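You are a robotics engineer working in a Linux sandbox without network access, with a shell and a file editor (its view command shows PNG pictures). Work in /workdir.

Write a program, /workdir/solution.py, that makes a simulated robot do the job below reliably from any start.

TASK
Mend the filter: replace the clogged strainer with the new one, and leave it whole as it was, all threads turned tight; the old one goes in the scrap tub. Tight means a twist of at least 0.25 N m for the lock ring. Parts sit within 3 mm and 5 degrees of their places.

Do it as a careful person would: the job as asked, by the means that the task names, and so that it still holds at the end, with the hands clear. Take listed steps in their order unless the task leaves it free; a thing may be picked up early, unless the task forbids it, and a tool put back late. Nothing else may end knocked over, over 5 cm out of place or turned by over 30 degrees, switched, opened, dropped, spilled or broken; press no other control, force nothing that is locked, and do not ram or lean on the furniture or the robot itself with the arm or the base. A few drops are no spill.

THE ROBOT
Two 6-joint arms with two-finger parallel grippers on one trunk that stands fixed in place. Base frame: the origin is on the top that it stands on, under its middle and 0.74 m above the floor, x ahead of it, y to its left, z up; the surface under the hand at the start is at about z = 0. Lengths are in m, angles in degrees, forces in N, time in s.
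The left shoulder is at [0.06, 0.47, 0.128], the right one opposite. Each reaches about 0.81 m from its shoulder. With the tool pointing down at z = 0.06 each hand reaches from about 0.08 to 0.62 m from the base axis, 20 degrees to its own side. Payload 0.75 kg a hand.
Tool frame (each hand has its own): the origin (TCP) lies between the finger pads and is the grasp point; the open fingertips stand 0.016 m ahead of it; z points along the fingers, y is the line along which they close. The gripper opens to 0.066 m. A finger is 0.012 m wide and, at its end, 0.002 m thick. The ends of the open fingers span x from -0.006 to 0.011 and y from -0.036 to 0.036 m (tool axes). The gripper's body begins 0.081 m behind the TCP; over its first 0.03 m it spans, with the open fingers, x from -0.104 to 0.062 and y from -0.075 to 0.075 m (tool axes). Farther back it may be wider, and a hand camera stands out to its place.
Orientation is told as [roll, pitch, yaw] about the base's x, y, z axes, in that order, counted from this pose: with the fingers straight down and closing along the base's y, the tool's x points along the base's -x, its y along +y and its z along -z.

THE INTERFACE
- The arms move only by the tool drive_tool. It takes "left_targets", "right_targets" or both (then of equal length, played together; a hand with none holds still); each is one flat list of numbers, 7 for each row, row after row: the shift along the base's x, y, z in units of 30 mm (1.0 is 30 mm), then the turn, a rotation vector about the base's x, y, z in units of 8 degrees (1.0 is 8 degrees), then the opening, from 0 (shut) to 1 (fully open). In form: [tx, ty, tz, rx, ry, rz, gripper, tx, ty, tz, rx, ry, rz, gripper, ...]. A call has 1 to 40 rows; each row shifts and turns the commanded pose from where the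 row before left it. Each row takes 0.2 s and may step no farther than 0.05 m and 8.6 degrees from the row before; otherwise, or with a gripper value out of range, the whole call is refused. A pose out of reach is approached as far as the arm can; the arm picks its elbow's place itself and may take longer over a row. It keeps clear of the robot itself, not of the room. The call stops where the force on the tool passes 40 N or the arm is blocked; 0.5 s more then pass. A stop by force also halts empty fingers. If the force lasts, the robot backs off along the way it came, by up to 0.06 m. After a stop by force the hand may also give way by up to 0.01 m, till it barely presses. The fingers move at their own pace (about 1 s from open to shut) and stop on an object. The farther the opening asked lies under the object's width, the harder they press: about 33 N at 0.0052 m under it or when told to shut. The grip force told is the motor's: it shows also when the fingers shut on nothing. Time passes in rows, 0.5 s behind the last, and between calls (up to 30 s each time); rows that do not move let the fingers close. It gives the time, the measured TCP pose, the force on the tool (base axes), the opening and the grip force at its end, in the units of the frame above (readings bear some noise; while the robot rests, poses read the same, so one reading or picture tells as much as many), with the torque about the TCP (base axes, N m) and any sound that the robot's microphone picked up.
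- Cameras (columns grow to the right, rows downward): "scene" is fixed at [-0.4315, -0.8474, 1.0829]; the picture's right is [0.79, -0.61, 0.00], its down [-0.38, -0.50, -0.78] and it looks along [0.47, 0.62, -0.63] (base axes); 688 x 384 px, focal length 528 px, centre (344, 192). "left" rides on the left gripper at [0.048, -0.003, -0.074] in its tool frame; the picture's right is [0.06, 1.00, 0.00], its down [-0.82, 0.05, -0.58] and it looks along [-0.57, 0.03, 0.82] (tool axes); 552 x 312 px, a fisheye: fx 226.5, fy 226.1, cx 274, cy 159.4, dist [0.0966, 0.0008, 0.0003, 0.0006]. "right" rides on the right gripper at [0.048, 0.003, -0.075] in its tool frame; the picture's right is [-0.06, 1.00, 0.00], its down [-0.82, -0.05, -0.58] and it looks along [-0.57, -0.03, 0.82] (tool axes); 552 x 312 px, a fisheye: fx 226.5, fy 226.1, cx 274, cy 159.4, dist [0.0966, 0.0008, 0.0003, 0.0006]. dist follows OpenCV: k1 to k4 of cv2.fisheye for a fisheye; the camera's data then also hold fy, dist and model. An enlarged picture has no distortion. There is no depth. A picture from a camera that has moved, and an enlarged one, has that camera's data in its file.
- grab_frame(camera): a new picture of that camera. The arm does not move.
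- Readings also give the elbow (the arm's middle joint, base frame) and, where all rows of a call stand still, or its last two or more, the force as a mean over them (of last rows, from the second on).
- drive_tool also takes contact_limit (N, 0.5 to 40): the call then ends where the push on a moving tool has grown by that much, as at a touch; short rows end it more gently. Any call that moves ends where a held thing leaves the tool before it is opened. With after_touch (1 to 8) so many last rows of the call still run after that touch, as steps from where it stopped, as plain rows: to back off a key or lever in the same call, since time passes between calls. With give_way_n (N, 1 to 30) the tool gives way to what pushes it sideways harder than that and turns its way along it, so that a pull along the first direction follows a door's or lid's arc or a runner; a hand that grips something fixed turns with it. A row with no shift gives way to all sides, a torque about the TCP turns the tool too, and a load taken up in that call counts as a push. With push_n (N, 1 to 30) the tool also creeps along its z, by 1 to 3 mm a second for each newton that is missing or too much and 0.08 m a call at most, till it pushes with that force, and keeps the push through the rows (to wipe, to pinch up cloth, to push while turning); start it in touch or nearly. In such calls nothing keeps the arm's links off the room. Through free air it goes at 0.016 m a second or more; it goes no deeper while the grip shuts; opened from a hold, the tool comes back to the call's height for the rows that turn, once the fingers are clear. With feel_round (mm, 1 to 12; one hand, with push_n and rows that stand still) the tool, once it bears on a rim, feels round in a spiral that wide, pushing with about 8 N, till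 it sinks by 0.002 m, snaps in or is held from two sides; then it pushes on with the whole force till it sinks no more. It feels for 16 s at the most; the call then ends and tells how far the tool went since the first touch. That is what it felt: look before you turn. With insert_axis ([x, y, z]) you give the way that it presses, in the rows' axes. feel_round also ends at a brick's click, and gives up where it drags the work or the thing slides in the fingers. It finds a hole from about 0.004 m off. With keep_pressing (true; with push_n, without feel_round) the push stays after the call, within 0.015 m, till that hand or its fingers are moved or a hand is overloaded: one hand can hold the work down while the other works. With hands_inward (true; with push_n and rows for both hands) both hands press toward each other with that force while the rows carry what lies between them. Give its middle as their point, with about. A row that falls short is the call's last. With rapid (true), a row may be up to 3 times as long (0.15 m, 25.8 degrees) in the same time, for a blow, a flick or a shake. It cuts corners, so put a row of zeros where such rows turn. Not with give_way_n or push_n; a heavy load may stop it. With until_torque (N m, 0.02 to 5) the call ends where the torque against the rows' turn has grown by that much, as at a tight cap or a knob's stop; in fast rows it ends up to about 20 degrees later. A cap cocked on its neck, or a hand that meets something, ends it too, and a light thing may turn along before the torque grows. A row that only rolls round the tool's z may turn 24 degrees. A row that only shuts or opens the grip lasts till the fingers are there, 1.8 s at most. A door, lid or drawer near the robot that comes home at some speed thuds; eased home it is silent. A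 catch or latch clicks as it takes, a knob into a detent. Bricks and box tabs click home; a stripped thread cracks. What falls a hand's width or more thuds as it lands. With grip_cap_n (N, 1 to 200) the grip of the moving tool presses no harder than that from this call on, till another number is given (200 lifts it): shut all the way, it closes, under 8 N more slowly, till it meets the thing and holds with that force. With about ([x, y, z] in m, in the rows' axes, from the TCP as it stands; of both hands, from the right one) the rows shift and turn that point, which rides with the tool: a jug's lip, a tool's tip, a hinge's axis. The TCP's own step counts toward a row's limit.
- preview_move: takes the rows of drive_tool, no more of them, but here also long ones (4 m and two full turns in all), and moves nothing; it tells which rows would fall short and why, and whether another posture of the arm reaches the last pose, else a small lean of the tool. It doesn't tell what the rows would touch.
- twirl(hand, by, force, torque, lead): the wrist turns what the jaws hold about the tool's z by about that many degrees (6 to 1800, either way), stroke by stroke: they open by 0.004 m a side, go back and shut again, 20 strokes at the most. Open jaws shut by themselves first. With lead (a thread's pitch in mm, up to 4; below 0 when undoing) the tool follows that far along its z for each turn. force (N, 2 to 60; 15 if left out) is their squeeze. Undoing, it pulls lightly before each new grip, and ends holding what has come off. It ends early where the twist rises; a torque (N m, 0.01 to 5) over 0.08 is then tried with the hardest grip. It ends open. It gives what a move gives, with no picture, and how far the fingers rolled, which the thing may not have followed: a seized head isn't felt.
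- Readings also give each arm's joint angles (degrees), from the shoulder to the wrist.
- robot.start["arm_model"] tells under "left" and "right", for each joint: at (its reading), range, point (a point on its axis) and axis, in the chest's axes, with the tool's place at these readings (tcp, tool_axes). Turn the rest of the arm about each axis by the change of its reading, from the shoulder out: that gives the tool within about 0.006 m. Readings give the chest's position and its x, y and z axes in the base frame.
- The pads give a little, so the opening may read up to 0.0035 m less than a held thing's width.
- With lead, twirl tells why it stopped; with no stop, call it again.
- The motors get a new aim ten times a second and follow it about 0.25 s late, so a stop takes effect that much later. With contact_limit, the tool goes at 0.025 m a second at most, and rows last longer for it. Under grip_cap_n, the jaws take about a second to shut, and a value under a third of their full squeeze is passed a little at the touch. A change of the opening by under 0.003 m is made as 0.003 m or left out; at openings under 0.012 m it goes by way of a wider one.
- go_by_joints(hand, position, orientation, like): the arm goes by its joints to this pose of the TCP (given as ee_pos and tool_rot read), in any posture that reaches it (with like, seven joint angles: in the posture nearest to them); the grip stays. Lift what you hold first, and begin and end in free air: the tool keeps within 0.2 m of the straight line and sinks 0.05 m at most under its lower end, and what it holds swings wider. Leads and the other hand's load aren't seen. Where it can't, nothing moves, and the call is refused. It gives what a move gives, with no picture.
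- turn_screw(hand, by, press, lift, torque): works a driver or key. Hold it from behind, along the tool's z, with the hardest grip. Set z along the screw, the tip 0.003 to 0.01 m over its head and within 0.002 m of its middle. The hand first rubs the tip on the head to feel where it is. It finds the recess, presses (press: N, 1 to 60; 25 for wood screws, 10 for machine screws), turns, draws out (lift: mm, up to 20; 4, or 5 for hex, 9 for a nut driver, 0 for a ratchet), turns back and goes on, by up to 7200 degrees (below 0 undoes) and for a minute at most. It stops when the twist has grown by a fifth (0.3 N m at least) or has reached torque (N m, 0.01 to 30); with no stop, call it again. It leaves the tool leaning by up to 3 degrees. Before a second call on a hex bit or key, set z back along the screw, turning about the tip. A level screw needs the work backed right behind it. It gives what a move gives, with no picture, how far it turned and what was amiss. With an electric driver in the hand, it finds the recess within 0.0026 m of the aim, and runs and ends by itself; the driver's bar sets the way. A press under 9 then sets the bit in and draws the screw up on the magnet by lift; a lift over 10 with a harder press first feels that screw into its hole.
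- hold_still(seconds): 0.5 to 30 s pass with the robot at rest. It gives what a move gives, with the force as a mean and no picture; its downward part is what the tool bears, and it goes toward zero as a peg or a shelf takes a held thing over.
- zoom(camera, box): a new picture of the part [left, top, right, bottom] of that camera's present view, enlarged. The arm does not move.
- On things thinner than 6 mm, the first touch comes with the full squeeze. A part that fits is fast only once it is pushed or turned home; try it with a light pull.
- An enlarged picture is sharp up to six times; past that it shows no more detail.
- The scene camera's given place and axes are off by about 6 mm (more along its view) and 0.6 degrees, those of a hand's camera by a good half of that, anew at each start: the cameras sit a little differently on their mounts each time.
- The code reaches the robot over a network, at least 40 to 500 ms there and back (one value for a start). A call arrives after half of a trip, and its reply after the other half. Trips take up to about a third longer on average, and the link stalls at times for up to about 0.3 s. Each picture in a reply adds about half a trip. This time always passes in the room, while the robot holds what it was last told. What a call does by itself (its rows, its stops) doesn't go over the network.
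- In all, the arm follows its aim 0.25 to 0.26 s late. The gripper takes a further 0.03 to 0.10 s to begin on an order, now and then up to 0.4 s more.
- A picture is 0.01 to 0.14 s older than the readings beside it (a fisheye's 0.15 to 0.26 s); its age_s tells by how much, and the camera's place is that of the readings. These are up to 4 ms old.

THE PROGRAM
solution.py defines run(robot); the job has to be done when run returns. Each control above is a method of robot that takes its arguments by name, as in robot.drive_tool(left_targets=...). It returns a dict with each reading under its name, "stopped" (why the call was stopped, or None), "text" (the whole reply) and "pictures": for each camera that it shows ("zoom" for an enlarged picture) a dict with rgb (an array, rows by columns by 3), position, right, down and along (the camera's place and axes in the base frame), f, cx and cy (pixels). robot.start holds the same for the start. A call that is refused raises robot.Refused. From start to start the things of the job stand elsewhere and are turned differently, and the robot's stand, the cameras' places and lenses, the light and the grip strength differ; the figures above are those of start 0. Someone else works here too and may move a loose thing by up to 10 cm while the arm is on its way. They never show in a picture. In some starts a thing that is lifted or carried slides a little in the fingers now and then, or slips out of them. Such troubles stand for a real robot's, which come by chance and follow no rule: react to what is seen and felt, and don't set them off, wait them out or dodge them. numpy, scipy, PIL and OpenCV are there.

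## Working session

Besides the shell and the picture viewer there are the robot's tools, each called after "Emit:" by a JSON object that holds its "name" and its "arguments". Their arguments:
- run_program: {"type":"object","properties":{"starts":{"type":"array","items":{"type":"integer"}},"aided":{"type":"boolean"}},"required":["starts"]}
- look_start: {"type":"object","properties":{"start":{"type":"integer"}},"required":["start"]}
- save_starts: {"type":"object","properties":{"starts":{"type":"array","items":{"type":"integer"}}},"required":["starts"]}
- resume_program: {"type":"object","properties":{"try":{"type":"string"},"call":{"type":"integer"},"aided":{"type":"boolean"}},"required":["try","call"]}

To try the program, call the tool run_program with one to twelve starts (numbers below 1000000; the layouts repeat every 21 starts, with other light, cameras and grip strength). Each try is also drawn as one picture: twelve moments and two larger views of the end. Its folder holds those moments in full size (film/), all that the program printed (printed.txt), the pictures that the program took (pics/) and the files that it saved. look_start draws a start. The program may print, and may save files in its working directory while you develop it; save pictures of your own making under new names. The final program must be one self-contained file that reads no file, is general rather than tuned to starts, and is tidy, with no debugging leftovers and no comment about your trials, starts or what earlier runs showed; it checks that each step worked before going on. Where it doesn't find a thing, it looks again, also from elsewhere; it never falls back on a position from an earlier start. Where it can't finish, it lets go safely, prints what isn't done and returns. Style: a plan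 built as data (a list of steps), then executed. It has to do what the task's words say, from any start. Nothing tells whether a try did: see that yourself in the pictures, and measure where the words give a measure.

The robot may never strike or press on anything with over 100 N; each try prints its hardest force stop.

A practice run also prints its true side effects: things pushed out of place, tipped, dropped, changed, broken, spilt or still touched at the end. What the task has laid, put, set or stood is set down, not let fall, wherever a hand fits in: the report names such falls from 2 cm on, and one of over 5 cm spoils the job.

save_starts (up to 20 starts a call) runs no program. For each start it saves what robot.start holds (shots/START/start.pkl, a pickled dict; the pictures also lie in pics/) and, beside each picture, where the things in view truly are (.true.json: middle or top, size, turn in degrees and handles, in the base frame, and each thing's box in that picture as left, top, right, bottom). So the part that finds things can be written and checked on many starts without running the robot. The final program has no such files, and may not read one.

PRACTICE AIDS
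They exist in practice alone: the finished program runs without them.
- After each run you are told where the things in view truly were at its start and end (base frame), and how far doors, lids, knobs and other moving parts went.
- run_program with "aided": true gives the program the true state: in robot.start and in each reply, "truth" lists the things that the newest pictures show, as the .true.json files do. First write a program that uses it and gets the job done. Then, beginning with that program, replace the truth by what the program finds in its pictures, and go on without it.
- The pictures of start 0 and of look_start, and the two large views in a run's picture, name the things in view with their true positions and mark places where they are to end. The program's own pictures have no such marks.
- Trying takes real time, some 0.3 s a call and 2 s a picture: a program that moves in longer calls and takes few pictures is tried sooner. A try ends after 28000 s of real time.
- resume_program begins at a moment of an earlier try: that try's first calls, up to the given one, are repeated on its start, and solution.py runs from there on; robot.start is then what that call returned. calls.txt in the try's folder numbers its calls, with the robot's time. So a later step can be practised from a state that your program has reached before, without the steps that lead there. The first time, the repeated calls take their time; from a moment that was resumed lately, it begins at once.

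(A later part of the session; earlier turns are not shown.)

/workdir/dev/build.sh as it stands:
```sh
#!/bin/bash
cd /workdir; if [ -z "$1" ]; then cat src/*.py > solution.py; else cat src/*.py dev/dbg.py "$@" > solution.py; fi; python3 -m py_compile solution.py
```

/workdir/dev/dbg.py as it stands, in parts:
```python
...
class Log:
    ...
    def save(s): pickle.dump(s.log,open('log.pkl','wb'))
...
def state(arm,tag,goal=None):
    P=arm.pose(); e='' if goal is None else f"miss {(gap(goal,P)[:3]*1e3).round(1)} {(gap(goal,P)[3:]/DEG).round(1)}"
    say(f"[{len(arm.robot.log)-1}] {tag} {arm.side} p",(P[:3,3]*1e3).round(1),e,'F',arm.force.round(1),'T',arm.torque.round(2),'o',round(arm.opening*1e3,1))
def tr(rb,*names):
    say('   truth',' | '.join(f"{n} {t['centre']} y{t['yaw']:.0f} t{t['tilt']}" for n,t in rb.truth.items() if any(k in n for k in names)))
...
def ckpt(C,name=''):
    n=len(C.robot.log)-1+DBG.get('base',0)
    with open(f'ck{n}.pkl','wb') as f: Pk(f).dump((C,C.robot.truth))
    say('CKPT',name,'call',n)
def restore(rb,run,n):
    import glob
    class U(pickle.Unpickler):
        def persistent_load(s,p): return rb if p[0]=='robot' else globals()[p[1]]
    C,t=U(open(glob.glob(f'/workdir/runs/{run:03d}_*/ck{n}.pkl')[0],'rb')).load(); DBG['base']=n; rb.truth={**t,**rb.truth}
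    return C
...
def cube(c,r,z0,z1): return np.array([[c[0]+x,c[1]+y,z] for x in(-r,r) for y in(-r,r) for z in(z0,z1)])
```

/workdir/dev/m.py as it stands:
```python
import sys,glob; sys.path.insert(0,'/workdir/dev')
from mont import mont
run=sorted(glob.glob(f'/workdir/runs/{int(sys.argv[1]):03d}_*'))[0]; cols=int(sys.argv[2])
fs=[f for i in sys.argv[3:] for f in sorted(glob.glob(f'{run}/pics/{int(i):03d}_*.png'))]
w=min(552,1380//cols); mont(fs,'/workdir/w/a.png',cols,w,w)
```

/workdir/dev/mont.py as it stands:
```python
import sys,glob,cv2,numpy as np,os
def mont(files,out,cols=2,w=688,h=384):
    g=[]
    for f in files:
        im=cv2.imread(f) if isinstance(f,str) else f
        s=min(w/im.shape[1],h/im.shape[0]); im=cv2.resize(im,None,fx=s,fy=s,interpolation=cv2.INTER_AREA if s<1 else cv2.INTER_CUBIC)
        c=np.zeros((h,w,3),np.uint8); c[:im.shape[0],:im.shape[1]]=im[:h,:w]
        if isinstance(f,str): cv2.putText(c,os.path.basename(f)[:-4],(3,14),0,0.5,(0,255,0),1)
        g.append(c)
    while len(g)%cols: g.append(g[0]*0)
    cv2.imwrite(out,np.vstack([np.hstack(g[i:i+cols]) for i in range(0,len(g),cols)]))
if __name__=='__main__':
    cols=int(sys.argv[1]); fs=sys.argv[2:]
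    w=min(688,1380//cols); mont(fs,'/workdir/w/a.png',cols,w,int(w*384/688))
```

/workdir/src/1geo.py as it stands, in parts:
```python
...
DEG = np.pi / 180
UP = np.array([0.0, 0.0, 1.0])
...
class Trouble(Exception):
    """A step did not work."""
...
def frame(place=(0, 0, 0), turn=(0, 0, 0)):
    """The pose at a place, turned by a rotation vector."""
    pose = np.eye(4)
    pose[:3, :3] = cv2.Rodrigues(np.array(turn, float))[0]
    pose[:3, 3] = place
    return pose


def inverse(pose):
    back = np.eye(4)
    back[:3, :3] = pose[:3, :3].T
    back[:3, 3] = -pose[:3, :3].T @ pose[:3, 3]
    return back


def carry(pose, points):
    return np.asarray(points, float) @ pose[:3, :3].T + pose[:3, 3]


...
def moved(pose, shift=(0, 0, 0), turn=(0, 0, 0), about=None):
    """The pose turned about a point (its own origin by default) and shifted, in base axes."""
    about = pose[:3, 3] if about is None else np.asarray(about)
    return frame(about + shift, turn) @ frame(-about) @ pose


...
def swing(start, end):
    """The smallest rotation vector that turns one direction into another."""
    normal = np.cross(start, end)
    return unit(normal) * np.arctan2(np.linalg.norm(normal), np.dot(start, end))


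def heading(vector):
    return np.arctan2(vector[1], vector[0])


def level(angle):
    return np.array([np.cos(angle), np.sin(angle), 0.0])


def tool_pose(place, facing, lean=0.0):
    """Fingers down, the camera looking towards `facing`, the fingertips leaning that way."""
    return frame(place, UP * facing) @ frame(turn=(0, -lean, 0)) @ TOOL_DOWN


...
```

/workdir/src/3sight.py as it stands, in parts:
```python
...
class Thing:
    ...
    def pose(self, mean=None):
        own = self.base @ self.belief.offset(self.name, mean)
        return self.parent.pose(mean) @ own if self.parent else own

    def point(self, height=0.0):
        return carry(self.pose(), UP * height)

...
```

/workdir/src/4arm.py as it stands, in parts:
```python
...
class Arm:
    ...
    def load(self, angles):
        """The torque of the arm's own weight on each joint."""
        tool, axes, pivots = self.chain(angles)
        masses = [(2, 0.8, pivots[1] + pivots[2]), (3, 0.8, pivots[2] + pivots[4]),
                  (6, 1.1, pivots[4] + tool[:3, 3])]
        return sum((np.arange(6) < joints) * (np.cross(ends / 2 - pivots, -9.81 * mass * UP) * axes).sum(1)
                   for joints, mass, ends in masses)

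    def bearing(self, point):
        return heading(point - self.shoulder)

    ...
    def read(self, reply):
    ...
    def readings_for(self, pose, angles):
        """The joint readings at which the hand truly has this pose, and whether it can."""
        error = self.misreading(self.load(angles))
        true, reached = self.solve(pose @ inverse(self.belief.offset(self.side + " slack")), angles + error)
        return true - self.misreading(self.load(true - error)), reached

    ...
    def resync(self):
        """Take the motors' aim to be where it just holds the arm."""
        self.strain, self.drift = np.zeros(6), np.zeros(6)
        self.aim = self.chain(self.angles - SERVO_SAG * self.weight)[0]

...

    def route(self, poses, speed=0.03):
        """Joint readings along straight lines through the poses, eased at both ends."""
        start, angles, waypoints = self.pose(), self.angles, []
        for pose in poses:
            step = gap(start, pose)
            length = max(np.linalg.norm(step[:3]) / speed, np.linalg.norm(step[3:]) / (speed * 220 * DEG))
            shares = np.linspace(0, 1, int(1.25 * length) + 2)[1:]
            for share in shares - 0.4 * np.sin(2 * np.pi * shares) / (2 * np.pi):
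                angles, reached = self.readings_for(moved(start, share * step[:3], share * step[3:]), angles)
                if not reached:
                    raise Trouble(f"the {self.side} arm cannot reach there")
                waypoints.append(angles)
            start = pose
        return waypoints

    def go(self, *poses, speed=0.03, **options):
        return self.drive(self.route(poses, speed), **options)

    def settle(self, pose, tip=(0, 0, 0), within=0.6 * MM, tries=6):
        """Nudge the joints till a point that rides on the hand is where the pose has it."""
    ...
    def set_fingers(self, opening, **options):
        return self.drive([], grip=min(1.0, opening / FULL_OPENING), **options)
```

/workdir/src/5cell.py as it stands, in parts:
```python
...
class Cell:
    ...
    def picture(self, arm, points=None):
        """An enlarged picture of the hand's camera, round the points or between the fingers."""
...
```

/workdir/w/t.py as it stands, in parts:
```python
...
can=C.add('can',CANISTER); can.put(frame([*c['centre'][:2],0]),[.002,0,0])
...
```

Emit:
{"name": "resume_program", "arguments": {"try": "008_start0", "call": 47, "aided": true}}

```text
start 0: the program ran to its end; ended at 207 s after 6 calls; force stops 0; side effects: mf scrap was pushed out of place; mf pot is still touched; mf scrap is still touched; picture: runs/009_start0/film.png
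truly, at the start (base frame, m): filter canister middle [0.129, 0.023, 0.058], turned -78.0 degrees; strainer middle [0.145, -0.233, 0.069], turned -163.0 degrees; filter lid middle [0.129, 0.023, 0.136], turned -78.0 degrees; lock ring middle [0.129, 0.023, 0.112], turned -78.0 degrees; red magnet middle [0.129, 0.023, 0.111], turned -78.0 degrees; scrap tub top [0.116, 0.257, 0.004], turned -95.0 degrees; leaflet middle [0.365, 0.337, 0.133], turned -90.0 degrees; plug middle [0.542, -0.71, 0.134], turned -90.0 degrees; scrap tub middle [0.116, 0.257, 0.025], turned -95.0 degrees; service board middle [0.165, -0.25, 0.027], turned -98.0 degrees
truly, at the end (base frame, m): filter canister middle [0.13, 0.02, 0.058], turned -78.0 degrees; strainer middle [0.145, -0.233, 0.069], turned -163.0 degrees; filter lid middle [0.13, 0.02, 0.136], turned -78.0 degrees; lock ring middle [0.13, 0.02, 0.121], turned -86.0 degrees; red magnet middle [0.13, 0.02, 0.111], turned -78.0 degrees; scrap tub top [0.112, 0.191, 0.004], turned -94.0 degrees; scrap tub middle [0.112, 0.191, 0.025], turned -94.0 degrees; service board middle [0.165, -0.25, 0.027], turned -98.0 degrees; leaflet middle [0.365, 0.337, 0.133], turned -90.0 degrees
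```

```bash
cd /workdir; cat runs/009*/out.txt ; ls runs/009*/pics | grep png | tr '\n' ' '; tail -8 runs/009*/calls.txt
```

```text
   # 1 twirl None ['fingers rolled: -180.0', 'strokes: 3']
[1] twirl right p [130.8  21.6 119.3]  F [ 0.1  0.2 -0.1] T [0.02 0.07 0.04] o 66.0
   truth filter canister [0.13, 0.02, 0.058] y-78 t0 | filter lid [0.13, 0.02, 0.136] y-78 t0 | lock ring [0.13, 0.02, 0.118] y-83 t0
   # 3 twirl None ['fingers rolled: -180.0', 'strokes: 3']
[3] twirl right p [131.1  21.6 120. ]  F [0.4 1.5 0.3] T [-0.06  0.04  0.03] o 66.0
   truth filter canister [0.13, 0.02, 0.058] y-78 t0 | filter lid [0.13, 0.02, 0.136] y-78 t0 | lock ring [0.13, 0.02, 0.12] y96 t0
   # 5 twirl None ['fingers rolled: -180.0', 'strokes: 3']
[5] twirl right p [130.1  21.2 119.5]  F [0.1 0.9 0.4] T [0.02 0.02 0.  ] o 66.0
   truth filter canister [0.13, 0.02, 0.058] y-78 t0 | filter lid [0.13, 0.02, 0.136] y-78 t0 | lock ring [0.13, 0.02, 0.121] y-86 t0
CKPT  call 53
060_zoom.png 063_zoom.png 066_zoom.png 069_zoom.png 46 124.2 s zoom
47 124.5 s zoom
48 151.8 s twirl
49 152.0 s zoom
50 179.3 s twirl
51 179.5 s zoom
52 206.7 s twirl
53 206.9 s zoom
```

```bash
cd /workdir; ls runs; cat > dev/e8.py <<'EOF'
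def run(robot):
    rb=Log(robot); DBG['rb']=rb
    try:
        C=restore(rb,9,53); L,R=C.left,C.right; can,ring,lid,mag=P=C.things
        for A in (L,R): A.read(rb.start); A.resync()
        b=R.bearing(can.point()); c=R.pose()[:3,3].copy()
        def over(z,roll): return tool_pose([c[0],c[1],z],b+roll*DEG)
        z=0.131
        R.go(over(z,30)); state(R,'start')
        for k in range(6):
            R.set_fingers(0,grip_cap_n=20); state(R,'shut')
            R.go(over(z+0.001,160),free=False); state(R,'turned'); z+=0.001
            R.go(over(z+0.005,160),free=False,rest=3); state(R,'pull'); C.picture(R); tr(rb,'ring','canister','lid')
            R.go(over(z,160),free=False); R.set_fingers(0.066); R.go(over(z,30)); C.picture(R); tr(rb,'ring','canister','lid')
        ckpt(C)
    finally: rb.save()
EOF
dev/build.sh dev/e8.py
```

```text
002_start5
003_start5
004_start16
005_start11
005_start15
005_start4
006_start0
007_start0
008_start0
009_start0
```

Emit:
{"name": "resume_program", "arguments": {"try": "009_start0", "call": 53, "aided": true}}

```text
start 0: the program ran to its end; ended at 317 s after 49 calls; force stops 0; side effects: mf scrap was pushed out of place; mf pot is still touched; mf lid is still touched; mf ring is still touched; picture: runs/010_start0/film.png
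truly, at the start (base frame, m): filter canister middle [0.129, 0.023, 0.058], turned -78.0 degrees; strainer middle [0.145, -0.233, 0.069], turned -163.0 degrees; filter lid middle [0.129, 0.023, 0.136], turned -78.0 degrees; lock ring middle [0.129, 0.023, 0.112], turned -78.0 degrees; red magnet middle [0.129, 0.023, 0.111], turned -78.0 degrees; scrap tub top [0.116, 0.257, 0.004], turned -95.0 degrees; leaflet middle [0.365, 0.337, 0.133], turned -90.0 degrees; plug middle [0.542, -0.71, 0.134], turned -90.0 degrees; scrap tub middle [0.116, 0.257, 0.025], turned -95.0 degrees; service board middle [0.165, -0.25, 0.027], turned -98.0 degrees
truly, at the end (base frame, m): filter canister middle [0.125, 0.021, 0.058], turned -76.0 degrees; strainer middle [0.145, -0.233, 0.069], turned -163.0 degrees; filter lid middle [0.125, 0.022, 0.136], turned -50.0 degrees; lock ring middle [0.125, 0.021, 0.121], turned -166.0 degrees; red magnet middle [0.125, 0.022, 0.111], turned -53.0 degrees; scrap tub middle [0.11, 0.185, 0.025], turned -94.0 degrees; service board middle [0.165, -0.25, 0.027], turned -98.0 degrees; leaflet middle [0.365, 0.337, 0.133], turned -90.0 degrees
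```

```bash
cd /workdir; d=$(ls -d runs/* | tail -1); echo $d; cat $d/out.txt ; ls $d/pics | grep png | tr '\n' ' '; tail -3 $d/calls.txt
```

```text
runs/010_start0
[1] start right p [131.3  22.9 134.1]  F [0.6 4.5 0.4] T [0.01 0.02 0.02] o 66.0
[2] shut right p [130.   22.1 133.9]  F [-0.   4.2 -0.2] T [-0.05  0.06  0.01] o 58.7
[3] turned right p [129.4  19.6 134.3]  F [-0.9  0.6  6.4] T [ 0.13  0.17 -0.07] o 58.7
[4] pull right p [129.9  18.9 136.2]  F [-0.5  2.6 -1.8] T [ 0.09 -0.02 -0.04] o 58.7
   truth filter canister [0.13, 0.02, 0.058] y-78 t0 | filter lid [0.13, 0.02, 0.136] y-78 t0 | lock ring [0.131, 0.02, 0.124] y45 t0
   truth filter canister [0.13, 0.02, 0.058] y-78 t0 | filter lid [0.13, 0.02, 0.136] y-78 t0 | lock ring [0.13, 0.02, 0.121] y-27 t0
[10] shut right p [131.4  18.1 129.4]  F [1.8 6.  0.1] T [ 0.04  0.   -0.03] o 58.5
[11] turned right p [130.9  21.3 133.8]  F [ 0.5 -2.6 -0.8] T [ 0.1  -0.04 -0.02] o 58.5
[12] pull right p [130.7  19.1 136.9]  F [ 0.8  6.4 -0.2] T [ 0.01 -0.06 -0.01] o 58.5
   truth filter canister [0.13, 0.02, 0.058] y-78 t0 | filter lid [0.13, 0.017, 0.136] y-77 t0 | lock ring [0.13, 0.016, 0.129] y103 t1
   truth filter canister [0.13, 0.02, 0.058] y-78 t0 | filter lid [0.13, 0.021, 0.136] y-70 t0 | lock ring [0.13, 0.02, 0.121] y107 t0
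[18] shut right p [130.8  18.5 132.5]  F [1.2 6.2 0.6] T [ 0.03  0.06 -0.05] o 58.7
   # 19 drive_tool stopped in row 15 (right hand): the held thing left the tool; the commanded pose is now the measured one ['stopped in row 15 (right hand): the held thing left the tool; the commanded pose is now the measured one']
[19] turned right p [151.6  20.5 134.4]  F [2.  1.3 1. ] T [-0.03  0.1  -0.01] o 12.8
[20] pull right p [142.6  22.4 141.8]  F [ 5.4  4.8 -2.5] T [-0.09  0.05 -0.18] o 0.0
   truth filter canister [0.109, 0.015, 0.063] y-81 t8 | filter lid [0.105, 0.003, 0.141] y-70 t13 | lock ring [0.107, 0.006, 0.125] y89 t8
   truth filter canister [0.119, 0.017, 0.059] y-78 t1 | filter lid [0.118, 0.019, 0.136] y-23 t1 | lock ring [0.118, 0.018, 0.122] y107 t1
[26] shut right p [121.1  19.2 130.4]  F [-2.1 -0.7 -1.2] T [-0.16  0.07  0.02] o 58.3
[27] turned right p [125.6  22.9 135.4]  F [-3.5 -5.7  0.8] T [-0.02  0.03 -0.12] o 58.3
[28] pull right p [127.3  21.8 139.7]  F [-1.8  1.3 -1.8] T [-0.04 -0.05 -0.05] o 58.3
   truth filter canister [0.124, 0.018, 0.058] y-77 t0 | filter lid [0.126, 0.02, 0.136] y-17 t2 | lock ring [0.127, 0.021, 0.131] y-128 t1
   truth filter canister [0.123, 0.021, 0.06] y-77 t2 | filter lid [0.122, 0.024, 0.137] y-24 t2 | lock ring [0.123, 0.024, 0.122] y144 t2
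[34] shut right p [124.7  22.  139.5]  F [-3.7 -4.9  1.5] T [-0.01  0.16 -0.02] o 58.5
[35] turned right p [126.4  24.4 139.4]  F [-3.7 -1.7  1.5] T [ 0.24  0.19 -0.07] o 58.3
[36] pull right p [126.8  23.3 141.6]  F [-2.5  4.2 -3.6] T [ 0.12  0.05 -0.01] o 58.3
   truth filter canister [0.125, 0.021, 0.058] y-76 t0 | filter lid [0.125, 0.02, 0.136] y-23 t0 | lock ring [0.125, 0.02, 0.124] y-88 t1
   truth filter canister [0.124, 0.022, 0.059] y-76 t1 | filter lid [0.124, 0.023, 0.136] y-24 t1 | lock ring [0.124, 0.023, 0.121] y156 t1
[42] shut right p [126.1  22.1 144.8]  F [-3.3 -2.2 -0.1] T [0.04 0.01 0.12] o 58.7
[43] turned right p [126.8  24.7 144.8]  F [-3.9 -1.5  7.7] T [ 0.04  0.22 -0.08] o 58.5
[44] pull right p [126.5  24.1 144.8]  F [-3.3  3.1 -1.6] T [0.15 0.12 0.  ] o 58.5
   truth filter canister [0.125, 0.022, 0.058] y-75 t0 | filter lid [0.126, 0.021, 0.136] y-24 t0 | lock ring [0.125, 0.021, 0.122] y-79 t1
   truth filter canister [0.125, 0.021, 0.058] y-76 t0 | filter lid [0.125, 0.022, 0.136] y-50 t0 | lock ring [0.125, 0.021, 0.121] y-166 t0
CKPT  call 102
071_zoom.png 077_zoom.png 081_zoom.png 086_zoom.png 090_zoom.png 095_zoom.png 099_zoom.png 104_zoom.png 109_zoom.png 113_zoom.png 118_zoom.png 122_zoom.png 127_zoom.png 100 310.5 s drive_tool
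101 316.4 s drive_tool
102 316.6 s zoom
```

```bash
cd /workdir
cat > dev/last.sh <<'EOF'
#!/bin/bash
cd /workdir; d=$(ls -d runs/* | tail -1); echo $d; cat $d/out.txt | cut -c1-260; ls $d/pics | grep png | sed 's/_zoom.png//' | tr '\n' ' '
EOF
chmod +x dev/last.sh
cat > dev/e9.py <<'EOF'
def run(robot):
    rb=Log(robot); DBG['rb']=rb
    try:
        C=restore(rb,9,53); L,R=C.left,C.right; can,ring,lid,mag=P=C.things
        for A in (L,R): A.read(rb.start); A.resync()
        b=R.bearing(can.point()); c=np.array([.130,.020,0])
        def over(z,roll,lean=0): return moved(tool_pose([c[0],c[1],z],b+roll*DEG),turn=-level(b+90*DEG)*lean*DEG)
        R.go(over(0.152,-100)); R.settle(over(0.152,-100)); state(R,'start'); C.picture(R)
        R.set_fingers(0,grip_cap_n=200); state(R,'shut'); ckpt(C)
        for z in (0.156,0.16,0.165,0.17,0.18,0.2,0.23,0.25):
            g=over(z,-100); R.go(g,free=False,rest=3,speed=0.015); state(R,'lift',g); C.picture(R); tr(rb,'ring','canister','lid','magnet','sleeve','clogged')
            rb.zoom(camera='scene',box=[270,170,370,280])
        ckpt(C)
    finally: rb.save()
EOF
dev/build.sh dev/e9.py
```

```text
(no output)
```

Emit:
{"name": "resume_program", "arguments": {"try": "009_start0", "call": 53, "aided": true}}

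```text
start 0: the program crashed; ended at 207 s after 0 calls; force stops 0; side effects: mf scrap was pushed out of place; mf pot is still touched; mf scrap is still touched; picture: runs/011_start0/film.png
truly, at the start (base frame, m): filter canister middle [0.129, 0.023, 0.058], turned -78.0 degrees; strainer middle [0.145, -0.233, 0.069], turned -163.0 degrees; filter lid middle [0.129, 0.023, 0.136], turned -78.0 degrees; lock ring middle [0.129, 0.023, 0.112], turned -78.0 degrees; red magnet middle [0.129, 0.023, 0.111], turned -78.0 degrees; scrap tub top [0.116, 0.257, 0.004], turned -95.0 degrees; leaflet middle [0.365, 0.337, 0.133], turned -90.0 degrees; plug middle [0.542, -0.71, 0.134], turned -90.0 degrees; scrap tub middle [0.116, 0.257, 0.025], turned -95.0 degrees; service board middle [0.165, -0.25, 0.027], turned -98.0 degrees
truly, at the end (base frame, m): filter canister middle [0.13, 0.02, 0.058], turned -78.0 degrees; strainer middle [0.145, -0.233, 0.069], turned -163.0 degrees; filter lid middle [0.13, 0.02, 0.136], turned -78.0 degrees; lock ring middle [0.13, 0.02, 0.121], turned -86.0 degrees; red magnet middle [0.13, 0.02, 0.111], turned -78.0 degrees; scrap tub middle [0.112, 0.191, 0.025], turned -94.0 degrees; service board middle [0.165, -0.25, 0.027], turned -98.0 degrees; leaflet middle [0.365, 0.337, 0.133], turned -90.0 degrees
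Traceback (most recent call last):
  File "solution.py", line 759, in run
    R.go(over(0.152,-100)); R.settle(over(0.152,-100)); state(R,'start'); C.picture(R)
    ~~~~^^^^^^^^^^^^^^^^^^
  File "solution.py", line 624, in go
    return self.drive(self.route(poses, speed), **options)
                      ~~~~~~~~~~^^^^^^^^^^^^^^
  File "solution.py", line 618, in route
    raise Trouble(f"the {self.side} arm cannot reach there")
<run_path>.Trouble: the right arm cannot reach there
```

```bash
/workdir/dev/last.sh
```

```text
runs/011_start0
072 cat: runs/011_start0/out.txt: No such file or directory
```

```bash
cd /workdir; python3 - <<'EOF'
s=open('src/4arm.py').read()
i=s.index('    def route(self'); j=s.index('    def go(self')
s=s[:i]+'''    def line(self, start, end, angles, speed):
        """Joint readings along a straight line, eased at both ends; the wrist rolls the way it can."""
        shift, tip = end[:3, 3] - start[:3, 3], swing(start[:3, 2], end[:3, 2])
        roll = heading((inverse(moved(start, turn=tip)) @ end)[:3, 0])
        for roll in (roll, roll - np.sign(roll) * 2 * np.pi):
            length = max(np.linalg.norm(shift), np.hypot(np.linalg.norm(tip), roll) / (220 * DEG)) / speed
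            shares, waypoints = np.linspace(0, 1, int(1.25 * length) + 2)[1:], [angles]
            for share in shares - 0.4 * np.sin(2 * np.pi * shares) / (2 * np.pi):
                pose = moved(start, share * shift, share * tip) @ frame(turn=UP * share * roll)
                readings, reached = self.readings_for(pose, waypoints[-1])
                if not reached:
                    break
                waypoints.append(readings)
            else:
                return waypoints[1:]
        raise Trouble(f"the {self.side} arm cannot reach there")

    def route(self, poses, speed=0.03):
        waypoints = [self.angles]
        for start, end in zip([self.pose(), *poses], poses):
            waypoints += self.line(start, end, waypoints[-1], speed)
        return waypoints[1:]

'''+s[j:]
open('src/4arm.py','w').write(s)
EOF
sed -i 's/R.go(over(0.152,-100)); R.settle/R.go(over(0.152,144)); R.go(over(0.152,-100)); R.settle/' dev/e9.py; dev/build.sh dev/e9.py
```

```text
(no output)
```

Emit:
{"name": "resume_program", "arguments": {"try": "009_start0", "call": 53, "aided": true}}

```text
start 0: the program ran to its end; ended at 247 s after 35 calls; force stops 0; side effects: mf scrap was pushed out of place; mf pot is still touched; mf lid is still touched; picture: runs/012_start0/film.png
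truly, at the start (base frame, m): filter canister middle [0.129, 0.023, 0.058], turned -78.0 degrees; strainer middle [0.145, -0.233, 0.069], turned -163.0 degrees; filter lid middle [0.129, 0.023, 0.136], turned -78.0 degrees; lock ring middle [0.129, 0.023, 0.112], turned -78.0 degrees; red magnet middle [0.129, 0.023, 0.111], turned -78.0 degrees; scrap tub top [0.116, 0.257, 0.004], turned -95.0 degrees; leaflet middle [0.365, 0.337, 0.133], turned -90.0 degrees; plug middle [0.542, -0.71, 0.134], turned -90.0 degrees; scrap tub middle [0.116, 0.257, 0.025], turned -95.0 degrees; service board middle [0.165, -0.25, 0.027], turned -98.0 degrees
truly, at the end (base frame, m): filter canister middle [0.131, 0.01, 0.107], turned -76.0 degrees; strainer middle [0.145, -0.233, 0.069], turned -163.0 degrees; filter lid middle [0.13, 0.017, 0.193], turned -75.0 degrees; lock ring middle [0.13, 0.015, 0.17], turned -82.0 degrees; red magnet middle [0.13, 0.015, 0.169], turned -75.0 degrees; scrap tub middle [0.111, 0.182, 0.025], turned -94.0 degrees; service board middle [0.165, -0.25, 0.027], turned -98.0 degrees; leaflet middle [0.365, 0.337, 0.133], turned -90.0 degrees
```

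```bash
/workdir/dev/last.sh
```

```text
runs/012_start0
[9] start right p [129.2  19.3 149.6]  F [-0.6 -3.4 -0.1] T [ 0.02  0.07 -0.05] o 66.0
[11] shut right p [129.6  20.1 149.9]  F [-1.1 -1.5  0.9] T [-0.05  0.02 -0.06] o 41.8
CKPT  call 64
[12] lift right p [130.4  21.3 158.2] miss [0.4 1.3 2.2] [-0.1 -0.  -0. ] F [-0.9 -0.9 -3.5] T [-0.07  0.05  0.05] o 41.8
   truth filter canister [0.13, 0.02, 0.058] y-78 t0 | filter lid [0.13, 0.02, 0.144] y-78 t1 | lock ring [0.13, 0.02, 0.121] y-86 t0 | red magnet [0.131, 0.021, 0.12] y-78 t1
[15] lift right p [130.4  21.3 158.5] miss [ 0.4  1.3 -1.5] [-0.  -0.  -0.2] F [ 0.7  6.4 -1.2] T [-0.1  -0.03  0.03] o 41.8
   truth filter canister [0.13, 0.02, 0.058] y-78 t0 | filter lid [0.13, 0.02, 0.144] y-78 t1 | lock ring [0.13, 0.02, 0.121] y-85 t0 | red magnet [0.13, 0.021, 0.12] y-78 t1
[18] lift right p [129.9  19.8 159.9] miss [-0.1 -0.2 -5.1] [-0.4  0.1 -0.1] F [ -0.7  -1.9 -13.6] T [ 0.1  -0.02 -0.1 ] o 41.8
   truth filter canister [0.13, 0.02, 0.059] y-78 t0 | filter lid [0.13, 0.019, 0.146] y-78 t0 | lock ring [0.13, 0.019, 0.123] y-85 t0 | red magnet [0.13, 0.019, 0.121] y-78 t0
[21] lift right p [130.1  19.1 164.1] miss [ 0.1 -0.9 -5.9] [-0.7  0.1  0. ] F [ -0.3  -2.9 -16.7] T [ 0.19 -0.01 -0.04] o 41.8
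   truth filter canister [0.13, 0.018, 0.063] y-78 t0 | filter lid [0.13, 0.018, 0.15] y-78 t0 | lock ring [0.13, 0.018, 0.127] y-85 t0 | red magnet [0.13, 0.018, 0.125] y-78 t0
[24] lift right p [130.2  17.5 171.8] miss [ 0.2 -2.5 -8.2] [-1.2  0.1 -0.1] F [ -0.2  -5.9 -21. ] T [ 0.06 -0.11  0.07] o 41.8
   truth filter canister [0.13, 0.016, 0.071] y-78 t1 | filter lid [0.13, 0.016, 0.158] y-78 t1 | lock ring [0.13, 0.017, 0.135] y-85 t1 | red magnet [0.13, 0.016, 0.133] y-78 t1
[27] lift right p [129.3  17.9 176.7] miss [ -0.7  -2.1 -23.3] [-2.8  0.3 -0.1] F [ -0.9  -9.  -22.6] T [ 0.27 -0.12 -0.02] o 41.8
   truth filter canister [0.13, 0.015, 0.075] y-78 t1 | filter lid [0.129, 0.016, 0.162] y-78 t1 | lock ring [0.129, 0.016, 0.139] y-85 t1 | red magnet [0.13, 0.016, 0.137] y-78 t1
[30] lift right p [130.3  19.5 196.1] miss [  0.3  -0.5 -33.9] [-4.4  0.6  0.1] F [ -2.  -12.7 -33.4] T [ 0.19 -0.2  -0.01] o 41.8
   truth filter canister [0.13, 0.012, 0.088] y-78 t4 | filter lid [0.13, 0.017, 0.175] y-75 t4 | lock ring [0.13, 0.016, 0.151] y-82 t4 | red magnet [0.13, 0.015, 0.15] y-75 t4
[33] lift right p [130.4  20.2 215.3] miss [  0.4   0.2 -34.7] [-4.9  0.7  0.1] F [ -2.  -14.  -35.4] T [ 0.09 -0.07  0.06] o 41.8
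   truth filter canister [0.131, 0.01, 0.107] y-76 t5 | filter lid [0.13, 0.017, 0.193] y-75 t5 | lock ring [0.13, 0.015, 0.17] y-82 t5 | red magnet [0.13, 0.015, 0.169] y-75 t5
CKPT  call 88
072 083 086 087 090 091 093 094 096 097 099 100 102 103 106 107 109 110 
```

```bash
cd /workdir; cat > dev/e9.py <<'EOF'
def run(robot):
    rb=Log(robot); DBG['rb']=rb
    try:
        C=restore(rb,9,53); L,R=C.left,C.right; can,ring,lid,mag=P=C.things
        for A in (L,R): A.read(rb.start); A.resync()
        b=R.bearing(can.point()); c=np.array([.130,.020,0])
        def over(z,roll,lean=0): return moved(tool_pose([c[0],c[1],z],b+roll*DEG),turn=-level(b+90*DEG)*lean*DEG)
        R.go(over(0.2,144)); R.go(over(0.2,-160),speed=0.045); R.go(over(0.131,-160)); R.settle(over(0.131,-160))
        R.set_fingers(0,grip_cap_n=20); R.go(over(0.132,-40),free=False); state(R,'turned'); tr(rb,'ring'); R.set_fingers(0.066); C.picture(R); tr(rb,'ring')
        R.go(over(0.152,-40),over(0.152,-90)); R.settle(over(0.152,-90)); state(R,'start'); C.picture(R)
        R.set_fingers(0,grip_cap_n=200); state(R,'shut'); ckpt(C)
        for z in (0.16,0.17,0.18,0.2,0.23,0.25):
            g=over(z,-90); R.go(g,free=False,rest=3,speed=0.015); state(R,'lift',g); C.picture(R); tr(rb,'ring','canister','lid','magnet','sleeve','clogged')
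            rb.zoom(camera='scene',box=[270,170,370,280])
            if R.force[2]<-18: break
        ckpt(C)
    finally: rb.save()
EOF
dev/build.sh dev/e9.py
```

```text
(no output)
```

Emit:
{"name": "resume_program", "arguments": {"try": "009_start0", "call": 53, "aided": true}}

```text
start 0: the program ran to its end; ended at 264 s after 41 calls; force stops 0; side effects: mf scrap was pushed out of place; mf pot is still touched; mf lid is still touched; picture: runs/013_start0/film.png
truly, at the start (base frame, m): filter canister middle [0.129, 0.023, 0.058], turned -78.0 degrees; strainer middle [0.145, -0.233, 0.069], turned -163.0 degrees; filter lid middle [0.129, 0.023, 0.136], turned -78.0 degrees; lock ring middle [0.129, 0.023, 0.112], turned -78.0 degrees; red magnet middle [0.129, 0.023, 0.111], turned -78.0 degrees; scrap tub top [0.116, 0.257, 0.004], turned -95.0 degrees; leaflet middle [0.365, 0.337, 0.133], turned -90.0 degrees; plug middle [0.542, -0.71, 0.134], turned -90.0 degrees; scrap tub middle [0.116, 0.257, 0.025], turned -95.0 degrees; service board middle [0.165, -0.25, 0.027], turned -98.0 degrees
truly, at the end (base frame, m): filter canister middle [0.129, 0.02, 0.058], turned -78.0 degrees; strainer middle [0.145, -0.233, 0.069], turned -163.0 degrees; magnet sheath middle [0.128, 0.018, 0.095], turned -78.0 degrees; filter lid middle [0.128, 0.017, 0.227], turned -77.0 degrees; lock ring middle [0.128, 0.017, 0.204], turned 32.0 degrees; red magnet middle [0.128, 0.016, 0.203], turned -77.0 degrees; clogged strainer middle [0.129, 0.019, 0.072], turned -78.0 degrees; scrap tub middle [0.112, 0.19, 0.025], turned -94.0 degrees; service board middle [0.165, -0.25, 0.027], turned -98.0 degrees; leaflet middle [0.365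, 0.337, 0.133], turned -90.0 degrees
```

```bash
/workdir/dev/last.sh
```

```text
runs/013_start0
[12] turned right p [130.5  20.4 137.3]  F [0.2 5.4 0.5] T [-0.02  0.02 -0.06] o 58.5
   truth lock ring [0.13, 0.02, 0.129] y34 t1
   truth lock ring [0.13, 0.02, 0.121] y32 t0
[21] start right p [130.9  21.1 154.7]  F [ 0.  -0.8 -0.3] T [-0.07  0.    0.01] o 66.0
[23] shut right p [131.3  20.2 155.4]  F [-0.9 -4.5 -0.3] T [-0.06  0.02  0.03] o 42.5
CKPT  call 76
[24] lift right p [130.9  20.  159.4] miss [ 0.9  0.  -0.6] [-0.1  0.1 -0.1] F [ 0.1 -4.3 -3.7] T [ 0.15 -0.02 -0.05] o 42.5
   truth filter canister [0.13, 0.02, 0.058] y-78 t0 | filter lid [0.13, 0.019, 0.14] y-78 t1 | lock ring [0.13, 0.02, 0.121] y32 t0 | red magnet [0.13, 0.019, 0.115] y-78 t1
[27] lift right p [129.4  18.1 171.6] miss [-0.6 -1.9  1.6] [-0.2 -0.   0.1] F [ 0.1  0.8 -5.8] T [ 0.03  0.03 -0.02] o 42.5
   truth filter canister [0.129, 0.02, 0.058] y-78 t0 | filter lid [0.128, 0.018, 0.152] y-78 t0 | lock ring [0.128, 0.018, 0.128] y32 t0 | red magnet [0.128, 0.018, 0.127] y-78 t0
[30] lift right p [130.8  18.2 179.4] miss [ 0.8 -1.8 -0.6] [-0.5  0.2 -0.3] F [-1.  -5.5 -3.8] T [ 0.03 -0.02  0.01] o 42.5
   truth filter canister [0.129, 0.02, 0.058] y-78 t0 | filter lid [0.129, 0.017, 0.159] y-78 t0 | lock ring [0.13, 0.018, 0.136] y32 t0 | red magnet [0.129, 0.017, 0.135] y-78 t0
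[33] lift right p [130.   17.4 198.7] miss [ 0.  -2.6 -1.3] [-0.6  0.1 -0.1] F [-0.8 -6.5 -4.5] T [ 0.03 -0.01  0.01] o 42.5
   truth filter canister [0.129, 0.02, 0.058] y-78 t0 | filter lid [0.129, 0.017, 0.178] y-78 t0 | lock ring [0.129, 0.018, 0.155] y32 t0 | red magnet [0.129, 0.017, 0.154] y-78 t0
[36] lift right p [129.5  17.4 227.8] miss [-0.5 -2.6 -2.2] [-0.6  0.1  0. ] F [-0.9 -6.5 -5. ] T [ 0.06 -0.08 -0.08] o 42.5
   truth filter canister [0.129, 0.02, 0.058] y-78 t0 | filter lid [0.128, 0.016, 0.207] y-78 t0 | lock ring [0.128, 0.017, 0.184] y32 t0 | red magnet [0.128, 0.016, 0.183] y-78 t0 | magnet sheath [0.129, 0.017, 0.095] y-78 t1 | clogged strainer [0.129, 0.019,
[39] lift right p [129.6  17.6 247.6] miss [-0.4 -2.4 -2.4] [-0.6  0.1  0.1] F [-1.1 -7.4 -5.3] T [ 0.06  0.   -0.05] o 42.5
   truth filter canister [0.129, 0.02, 0.058] y-78 t0 | filter lid [0.128, 0.016, 0.227] y-77 t0 | lock ring [0.128, 0.017, 0.204] y32 t0 | red magnet [0.128, 0.016, 0.203] y-77 t0 | magnet sheath [0.129, 0.018, 0.095] y-78 t1 | clogged strainer [0.129, 0.019,
CKPT  call 94
072 088 096 100 101 103 104 106 107 109 110 112 113 115 116 
```

```bash
cd /workdir; python3 dev/m.py 13 4 96 100 106 109 112 113 115 116; python3 - <<'EOF'
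import pickle
L=pickle.load(open('/workdir/runs/013_start0/log.pkl','rb'))
for t in L[-1][2]['truth']+L[-2][2]['truth']: print({k:v for k,v in t.items() if k!='box'})
EOF
```

```text
{'name': 'filter canister', 'centre': [0.129, 0.02, 0.058], 'size': [0.144, 0.072, 0.116], 'yaw': -78.0, 'tilt': 0, 'foot_top_z': [0.0, 0.116]}
{'name': 'strainer', 'centre': [0.145, -0.233, 0.069], 'size': [0.037, 0.037, 0.12], 'yaw': -163.0, 'tilt': 0, 'foot_top_z': [0.009, 0.129]}
{'name': 'magnet sheath', 'centre': [0.128, 0.018, 0.095], 'size': [0.036, 0.036, 0.11], 'yaw': -78.0, 'tilt': 1, 'foot_top_z': [0.04, 0.15]}
{'name': 'filter lid', 'centre': [0.128, 0.017, 0.227], 'size': [0.05, 0.05, 0.039], 'yaw': -77.0, 'tilt': 0, 'foot_top_z': [0.208, 0.247]}
{'name': 'lock ring', 'centre': [0.128, 0.017, 0.204], 'size': [0.06, 0.06, 0.021], 'yaw': 32.0, 'tilt': 0, 'foot_top_z': [0.193, 0.215]}
{'name': 'red magnet', 'centre': [0.128, 0.016, 0.203], 'size': [0.043, 0.043, 0.122], 'yaw': -77.0, 'tilt': 0, 'foot_top_z': [0.142, 0.264]}
{'name': 'clogged strainer', 'centre': [0.129, 0.019, 0.072], 'size': [0.037, 0.037, 0.12], 'yaw': -78.0, 'tilt': 1, 'foot_top_z': [0.012, 0.133]}
{'name': 'scrap tub', 'centre': [0.112, 0.19, 0.025], 'size': [0.18, 0.12, 0.05], 'yaw': -94.0, 'tilt': 0, 'foot_top_z': [0.0, 0.05]}
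{'name': 'service board', 'centre': [0.165, -0.25, 0.027], 'size': [0.2, 0.2, 0.054], 'yaw': -98.0, 'tilt': 0, 'foot_top_z': [0.0, 0.054]}
{'name': 'leaflet', 'centre': [0.365, 0.337, 0.133], 'size': [0.42, 0.193, 0.265], 'yaw': -90.0, 'tilt': 0, 'foot_top_z': [0.0, 0.265]}
{'name': 'filter canister', 'centre': [0.129, 0.02, 0.058], 'size': [0.144, 0.072, 0.116], 'yaw': -78.0, 'tilt': 0, 'foot_top_z': [0.0, 0.116]}
{'name': 'strainer', 'centre': [0.145, -0.233, 0.069], 'size': [0.037, 0.037, 0.12], 'yaw': -163.0, 'tilt': 0, 'foot_top_z': [0.009, 0.129]}
{'name': 'filter lid', 'centre': [0.128, 0.016, 0.227], 'size': [0.05, 0.05, 0.039], 'yaw': -77.0, 'tilt': 0, 'foot_top_z': [0.208, 0.247]}
{'name': 'lock ring', 'centre': [0.128, 0.017, 0.204], 'size': [0.06, 0.06, 0.021], 'yaw': 32.0, 'tilt': 0, 'foot_top_z': [0.193, 0.215]}
{'name': 'red magnet', 'centre': [0.128, 0.016, 0.203], 'size': [0.043, 0.043, 0.122], 'yaw': -77.0, 'tilt': 0, 'foot_top_z': [0.142, 0.264]}
{'name': 'clogged strainer', 'centre': [0.129, 0.019, 0.072], 'size': [0.037, 0.037, 0.12], 'yaw': -78.0, 'tilt': 1, 'foot_top_z': [0.012, 0.133]}
{'name': 'scrap tub', 'centre': [0.112, 0.19, 0.025], 'size': [0.18, 0.12, 0.05], 'yaw': -94.0, 'tilt': 0, 'foot_top_z': [0.0, 0.05]}
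{'name': 'service board', 'centre': [0.165, -0.25, 0.027], 'size': [0.2, 0.2, 0.054], 'yaw': -98.0, 'tilt': 0, 'foot_top_z': [0.0, 0.054]}
{'name': 'leaflet', 'centre': [0.365, 0.337, 0.133], 'size': [0.42, 0.193, 0.265], 'yaw': -90.0, 'tilt': 0, 'foot_top_z': [0.0, 0.265]}
```

View /workdir/w/a.png

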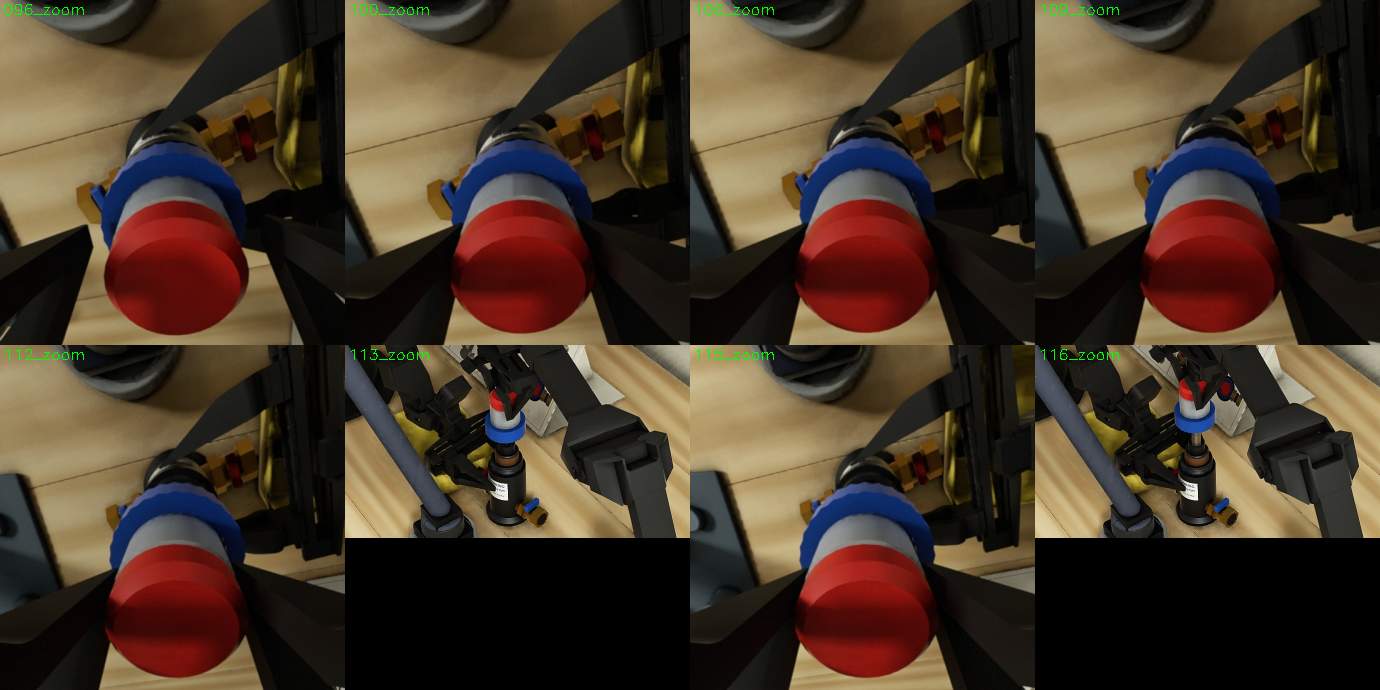

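```bash
cd /workdir
cat > dev/e10.py <<'EOF'
def run(robot):
    rb=Log(robot); DBG['rb']=rb
    try:
        C=restore(rb,13,94); L,R=C.left,C.right; can,ring,lid,mag=P=C.things
        c=np.array([.129,.020,0]); a=L.bearing(c); b=R.bearing(c)
        L.resync(); L.set_fingers(0.066); p=L.pose()
        L.go(moved(p,UP*0.045-0.012*level(a)),speed=0.015)
        L.go(tool_pose(c-0.09*level(a)+UP*0.18,a,70*DEG)); state(L,'obs')
        C.picture(L,cube(c,0.035,0.09,0.27)); C.picture(L,cube(c,0.025,0.10,0.16)); tr(rb,'canister','sheath','clogged','lid','red','ring')
        p=R.pose(); tip=carry(p,[0,0,0.1])
        g=moved(p,UP*0.012); R.go(g,speed=0.015,free=False)
        g=moved(g,UP*0.012,-level(b+90*DEG)*5*DEG,about=tip); R.go(g,speed=0.015)
        C.picture(L,cube(c,0.035,0.09,0.28)); C.picture(L,cube(c,0.02,0.14,0.18));  tr(rb,'canister','sheath','clogged','lid','red','ring')
        R.go(tool_pose([.14,-0.05,.28],b-90*DEG)); state(R,'away')
        C.picture(L,cube([.14,-0.05],0.03,0.16,0.3));  tr(rb,'canister','sheath','clogged','lid','red','ring')
        R.go(tool_pose([.2,-0.14,.28],b-90*DEG)); state(R,'away')
        C.picture(L,cube(c,0.025,0.10,0.16))
        for back,z,lean in ((0.06,0.2,40),(0.03,0.22,15),(0.0,0.2,0),(-0.045,0.2,0)):
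            L.go(tool_pose(c-back*level(a)+UP*z,a,lean*DEG)); C.picture(L,cube(c,0.025,0.10,0.16)); tr(rb,'canister','sheath','clogged')
        L.go(tool_pose(c+UP*0.2,a))
        ckpt(C)
    finally: rb.save()
EOF
dev/build.sh dev/e10.py
```

```text
(no output)
```

Emit:
{"name": "resume_program", "arguments": {"try": "013_start0", "call": 94, "aided": true}}

```text
start 0: the program ran to its end; ended at 285 s after 22 calls; force stops 0; side effects: mf scrap was pushed out of place; mf lid is still touched; picture: runs/014_start0/film.png
truly, at the start (base frame, m): filter canister middle [0.129, 0.023, 0.058], turned -78.0 degrees; strainer middle [0.145, -0.233, 0.069], turned -163.0 degrees; filter lid middle [0.129, 0.023, 0.136], turned -78.0 degrees; lock ring middle [0.129, 0.023, 0.112], turned -78.0 degrees; red magnet middle [0.129, 0.023, 0.111], turned -78.0 degrees; scrap tub top [0.116, 0.257, 0.004], turned -95.0 degrees; leaflet middle [0.365, 0.337, 0.133], turned -90.0 degrees; plug middle [0.542, -0.71, 0.134], turned -90.0 degrees; scrap tub middle [0.116, 0.257, 0.025], turned -95.0 degrees; service board middle [0.165, -0.25, 0.027], turned -98.0 degrees
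truly, at the end (base frame, m): filter canister middle [0.129, 0.02, 0.058], turned -78.0 degrees; strainer middle [0.145, -0.233, 0.069], turned -163.0 degrees; magnet sheath middle [0.13, 0.021, 0.095], turned -78.0 degrees; filter lid middle [0.196, -0.145, 0.266], turned -81.0 degrees; lock ring middle [0.197, -0.144, 0.242], turned 31.0 degrees; red magnet middle [0.197, -0.144, 0.241], turned -81.0 degrees; clogged strainer middle [0.13, 0.021, 0.072], turned -78.0 degrees; scrap tub top [0.112, 0.19, 0.004], turned -94.0 degrees; scrap tub middle [0.112, 0.19, 0.025], turned -94.0 degrees; service board middle [0.165, -0.25, 0.027], turned -98.0 degrees; leaflet middle [0.365, 0.337, 0.133], turned -90.0 degrees
```

```bash
/workdir/dev/last.sh; cd /workdir; python3 dev/mont.py 4 $(ls runs/014*/pics/*.png | tail -10) ; python3 - <<'EOF'
import sys,glob; sys.path.insert(0,'/workdir/dev')
from mont import mont
mont(sorted(glob.glob('/workdir/runs/014*/pics/*.png'))[-10:],'/workdir/w/a.png',4,380,380)
EOF
```

```text
runs/014_start0
[3] obs left p [115.  108.8 181.2]  F [ 0.8  0.2 -2.5] T [-0.06  0.    0.  ] o 66.0
   truth filter canister [0.129, 0.02, 0.058] y-78 t0 | filter lid [0.128, 0.017, 0.227] y-77 t0 | lock ring [0.128, 0.018, 0.204] y32 t0 | red magnet [0.128, 0.017, 0.203] y-77 t0 | magnet sheath [0.128, 0.018, 0.095] y-78 t0 | clogged strainer [0.129, 0.019,
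   truth filter canister [0.129, 0.02, 0.058] y-78 t0 | filter lid [0.127, 0.004, 0.251] y-81 t4 | lock ring [0.128, 0.007, 0.228] y31 t4 | red magnet [0.128, 0.006, 0.227] y-81 t4 | magnet sheath [0.13, 0.021, 0.095] y-78 t0 | clogged strainer [0.13, 0.021, 0
[10] away right p [141.  -53.4 281.6]  F [0.7 6.4 1.5] T [-0.08  0.01 -0.03] o 42.2
   truth filter canister [0.129, 0.02, 0.058] y-78 t0 | filter lid [0.138, -0.054, 0.262] y-81 t0 | lock ring [0.138, -0.054, 0.238] y31 t0 | red magnet [0.138, -0.054, 0.237] y-81 t0 | magnet sheath [0.13, 0.021, 0.095] y-78 t0 | clogged strainer [0.13, 0.021
[12] away right p [ 200.3 -142.   284.5]  F [ 2.3  3.1 -0.7] T [-0.05  0.03 -0.05] o 42.2
   truth filter canister [0.129, 0.02, 0.058] y-78 t0 | magnet sheath [0.13, 0.021, 0.095] y-78 t0 | clogged strainer [0.13, 0.021, 0.072] y-78 t0
   truth filter canister [0.129, 0.02, 0.058] y-78 t0 | magnet sheath [0.13, 0.021, 0.095] y-78 t0 | clogged strainer [0.13, 0.021, 0.072] y-78 t0
   truth filter canister [0.129, 0.02, 0.058] y-78 t0 | magnet sheath [0.13, 0.021, 0.095] y-78 t0 | clogged strainer [0.13, 0.021, 0.072] y-78 t0
   truth filter canister [0.129, 0.02, 0.058] y-78 t0 | magnet sheath [0.13, 0.021, 0.095] y-78 t0 | clogged strainer [0.13, 0.021, 0.072] y-78 t0
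CKPT  call 116
117 122 123 126 127 129 131 133 136 138 140 
```

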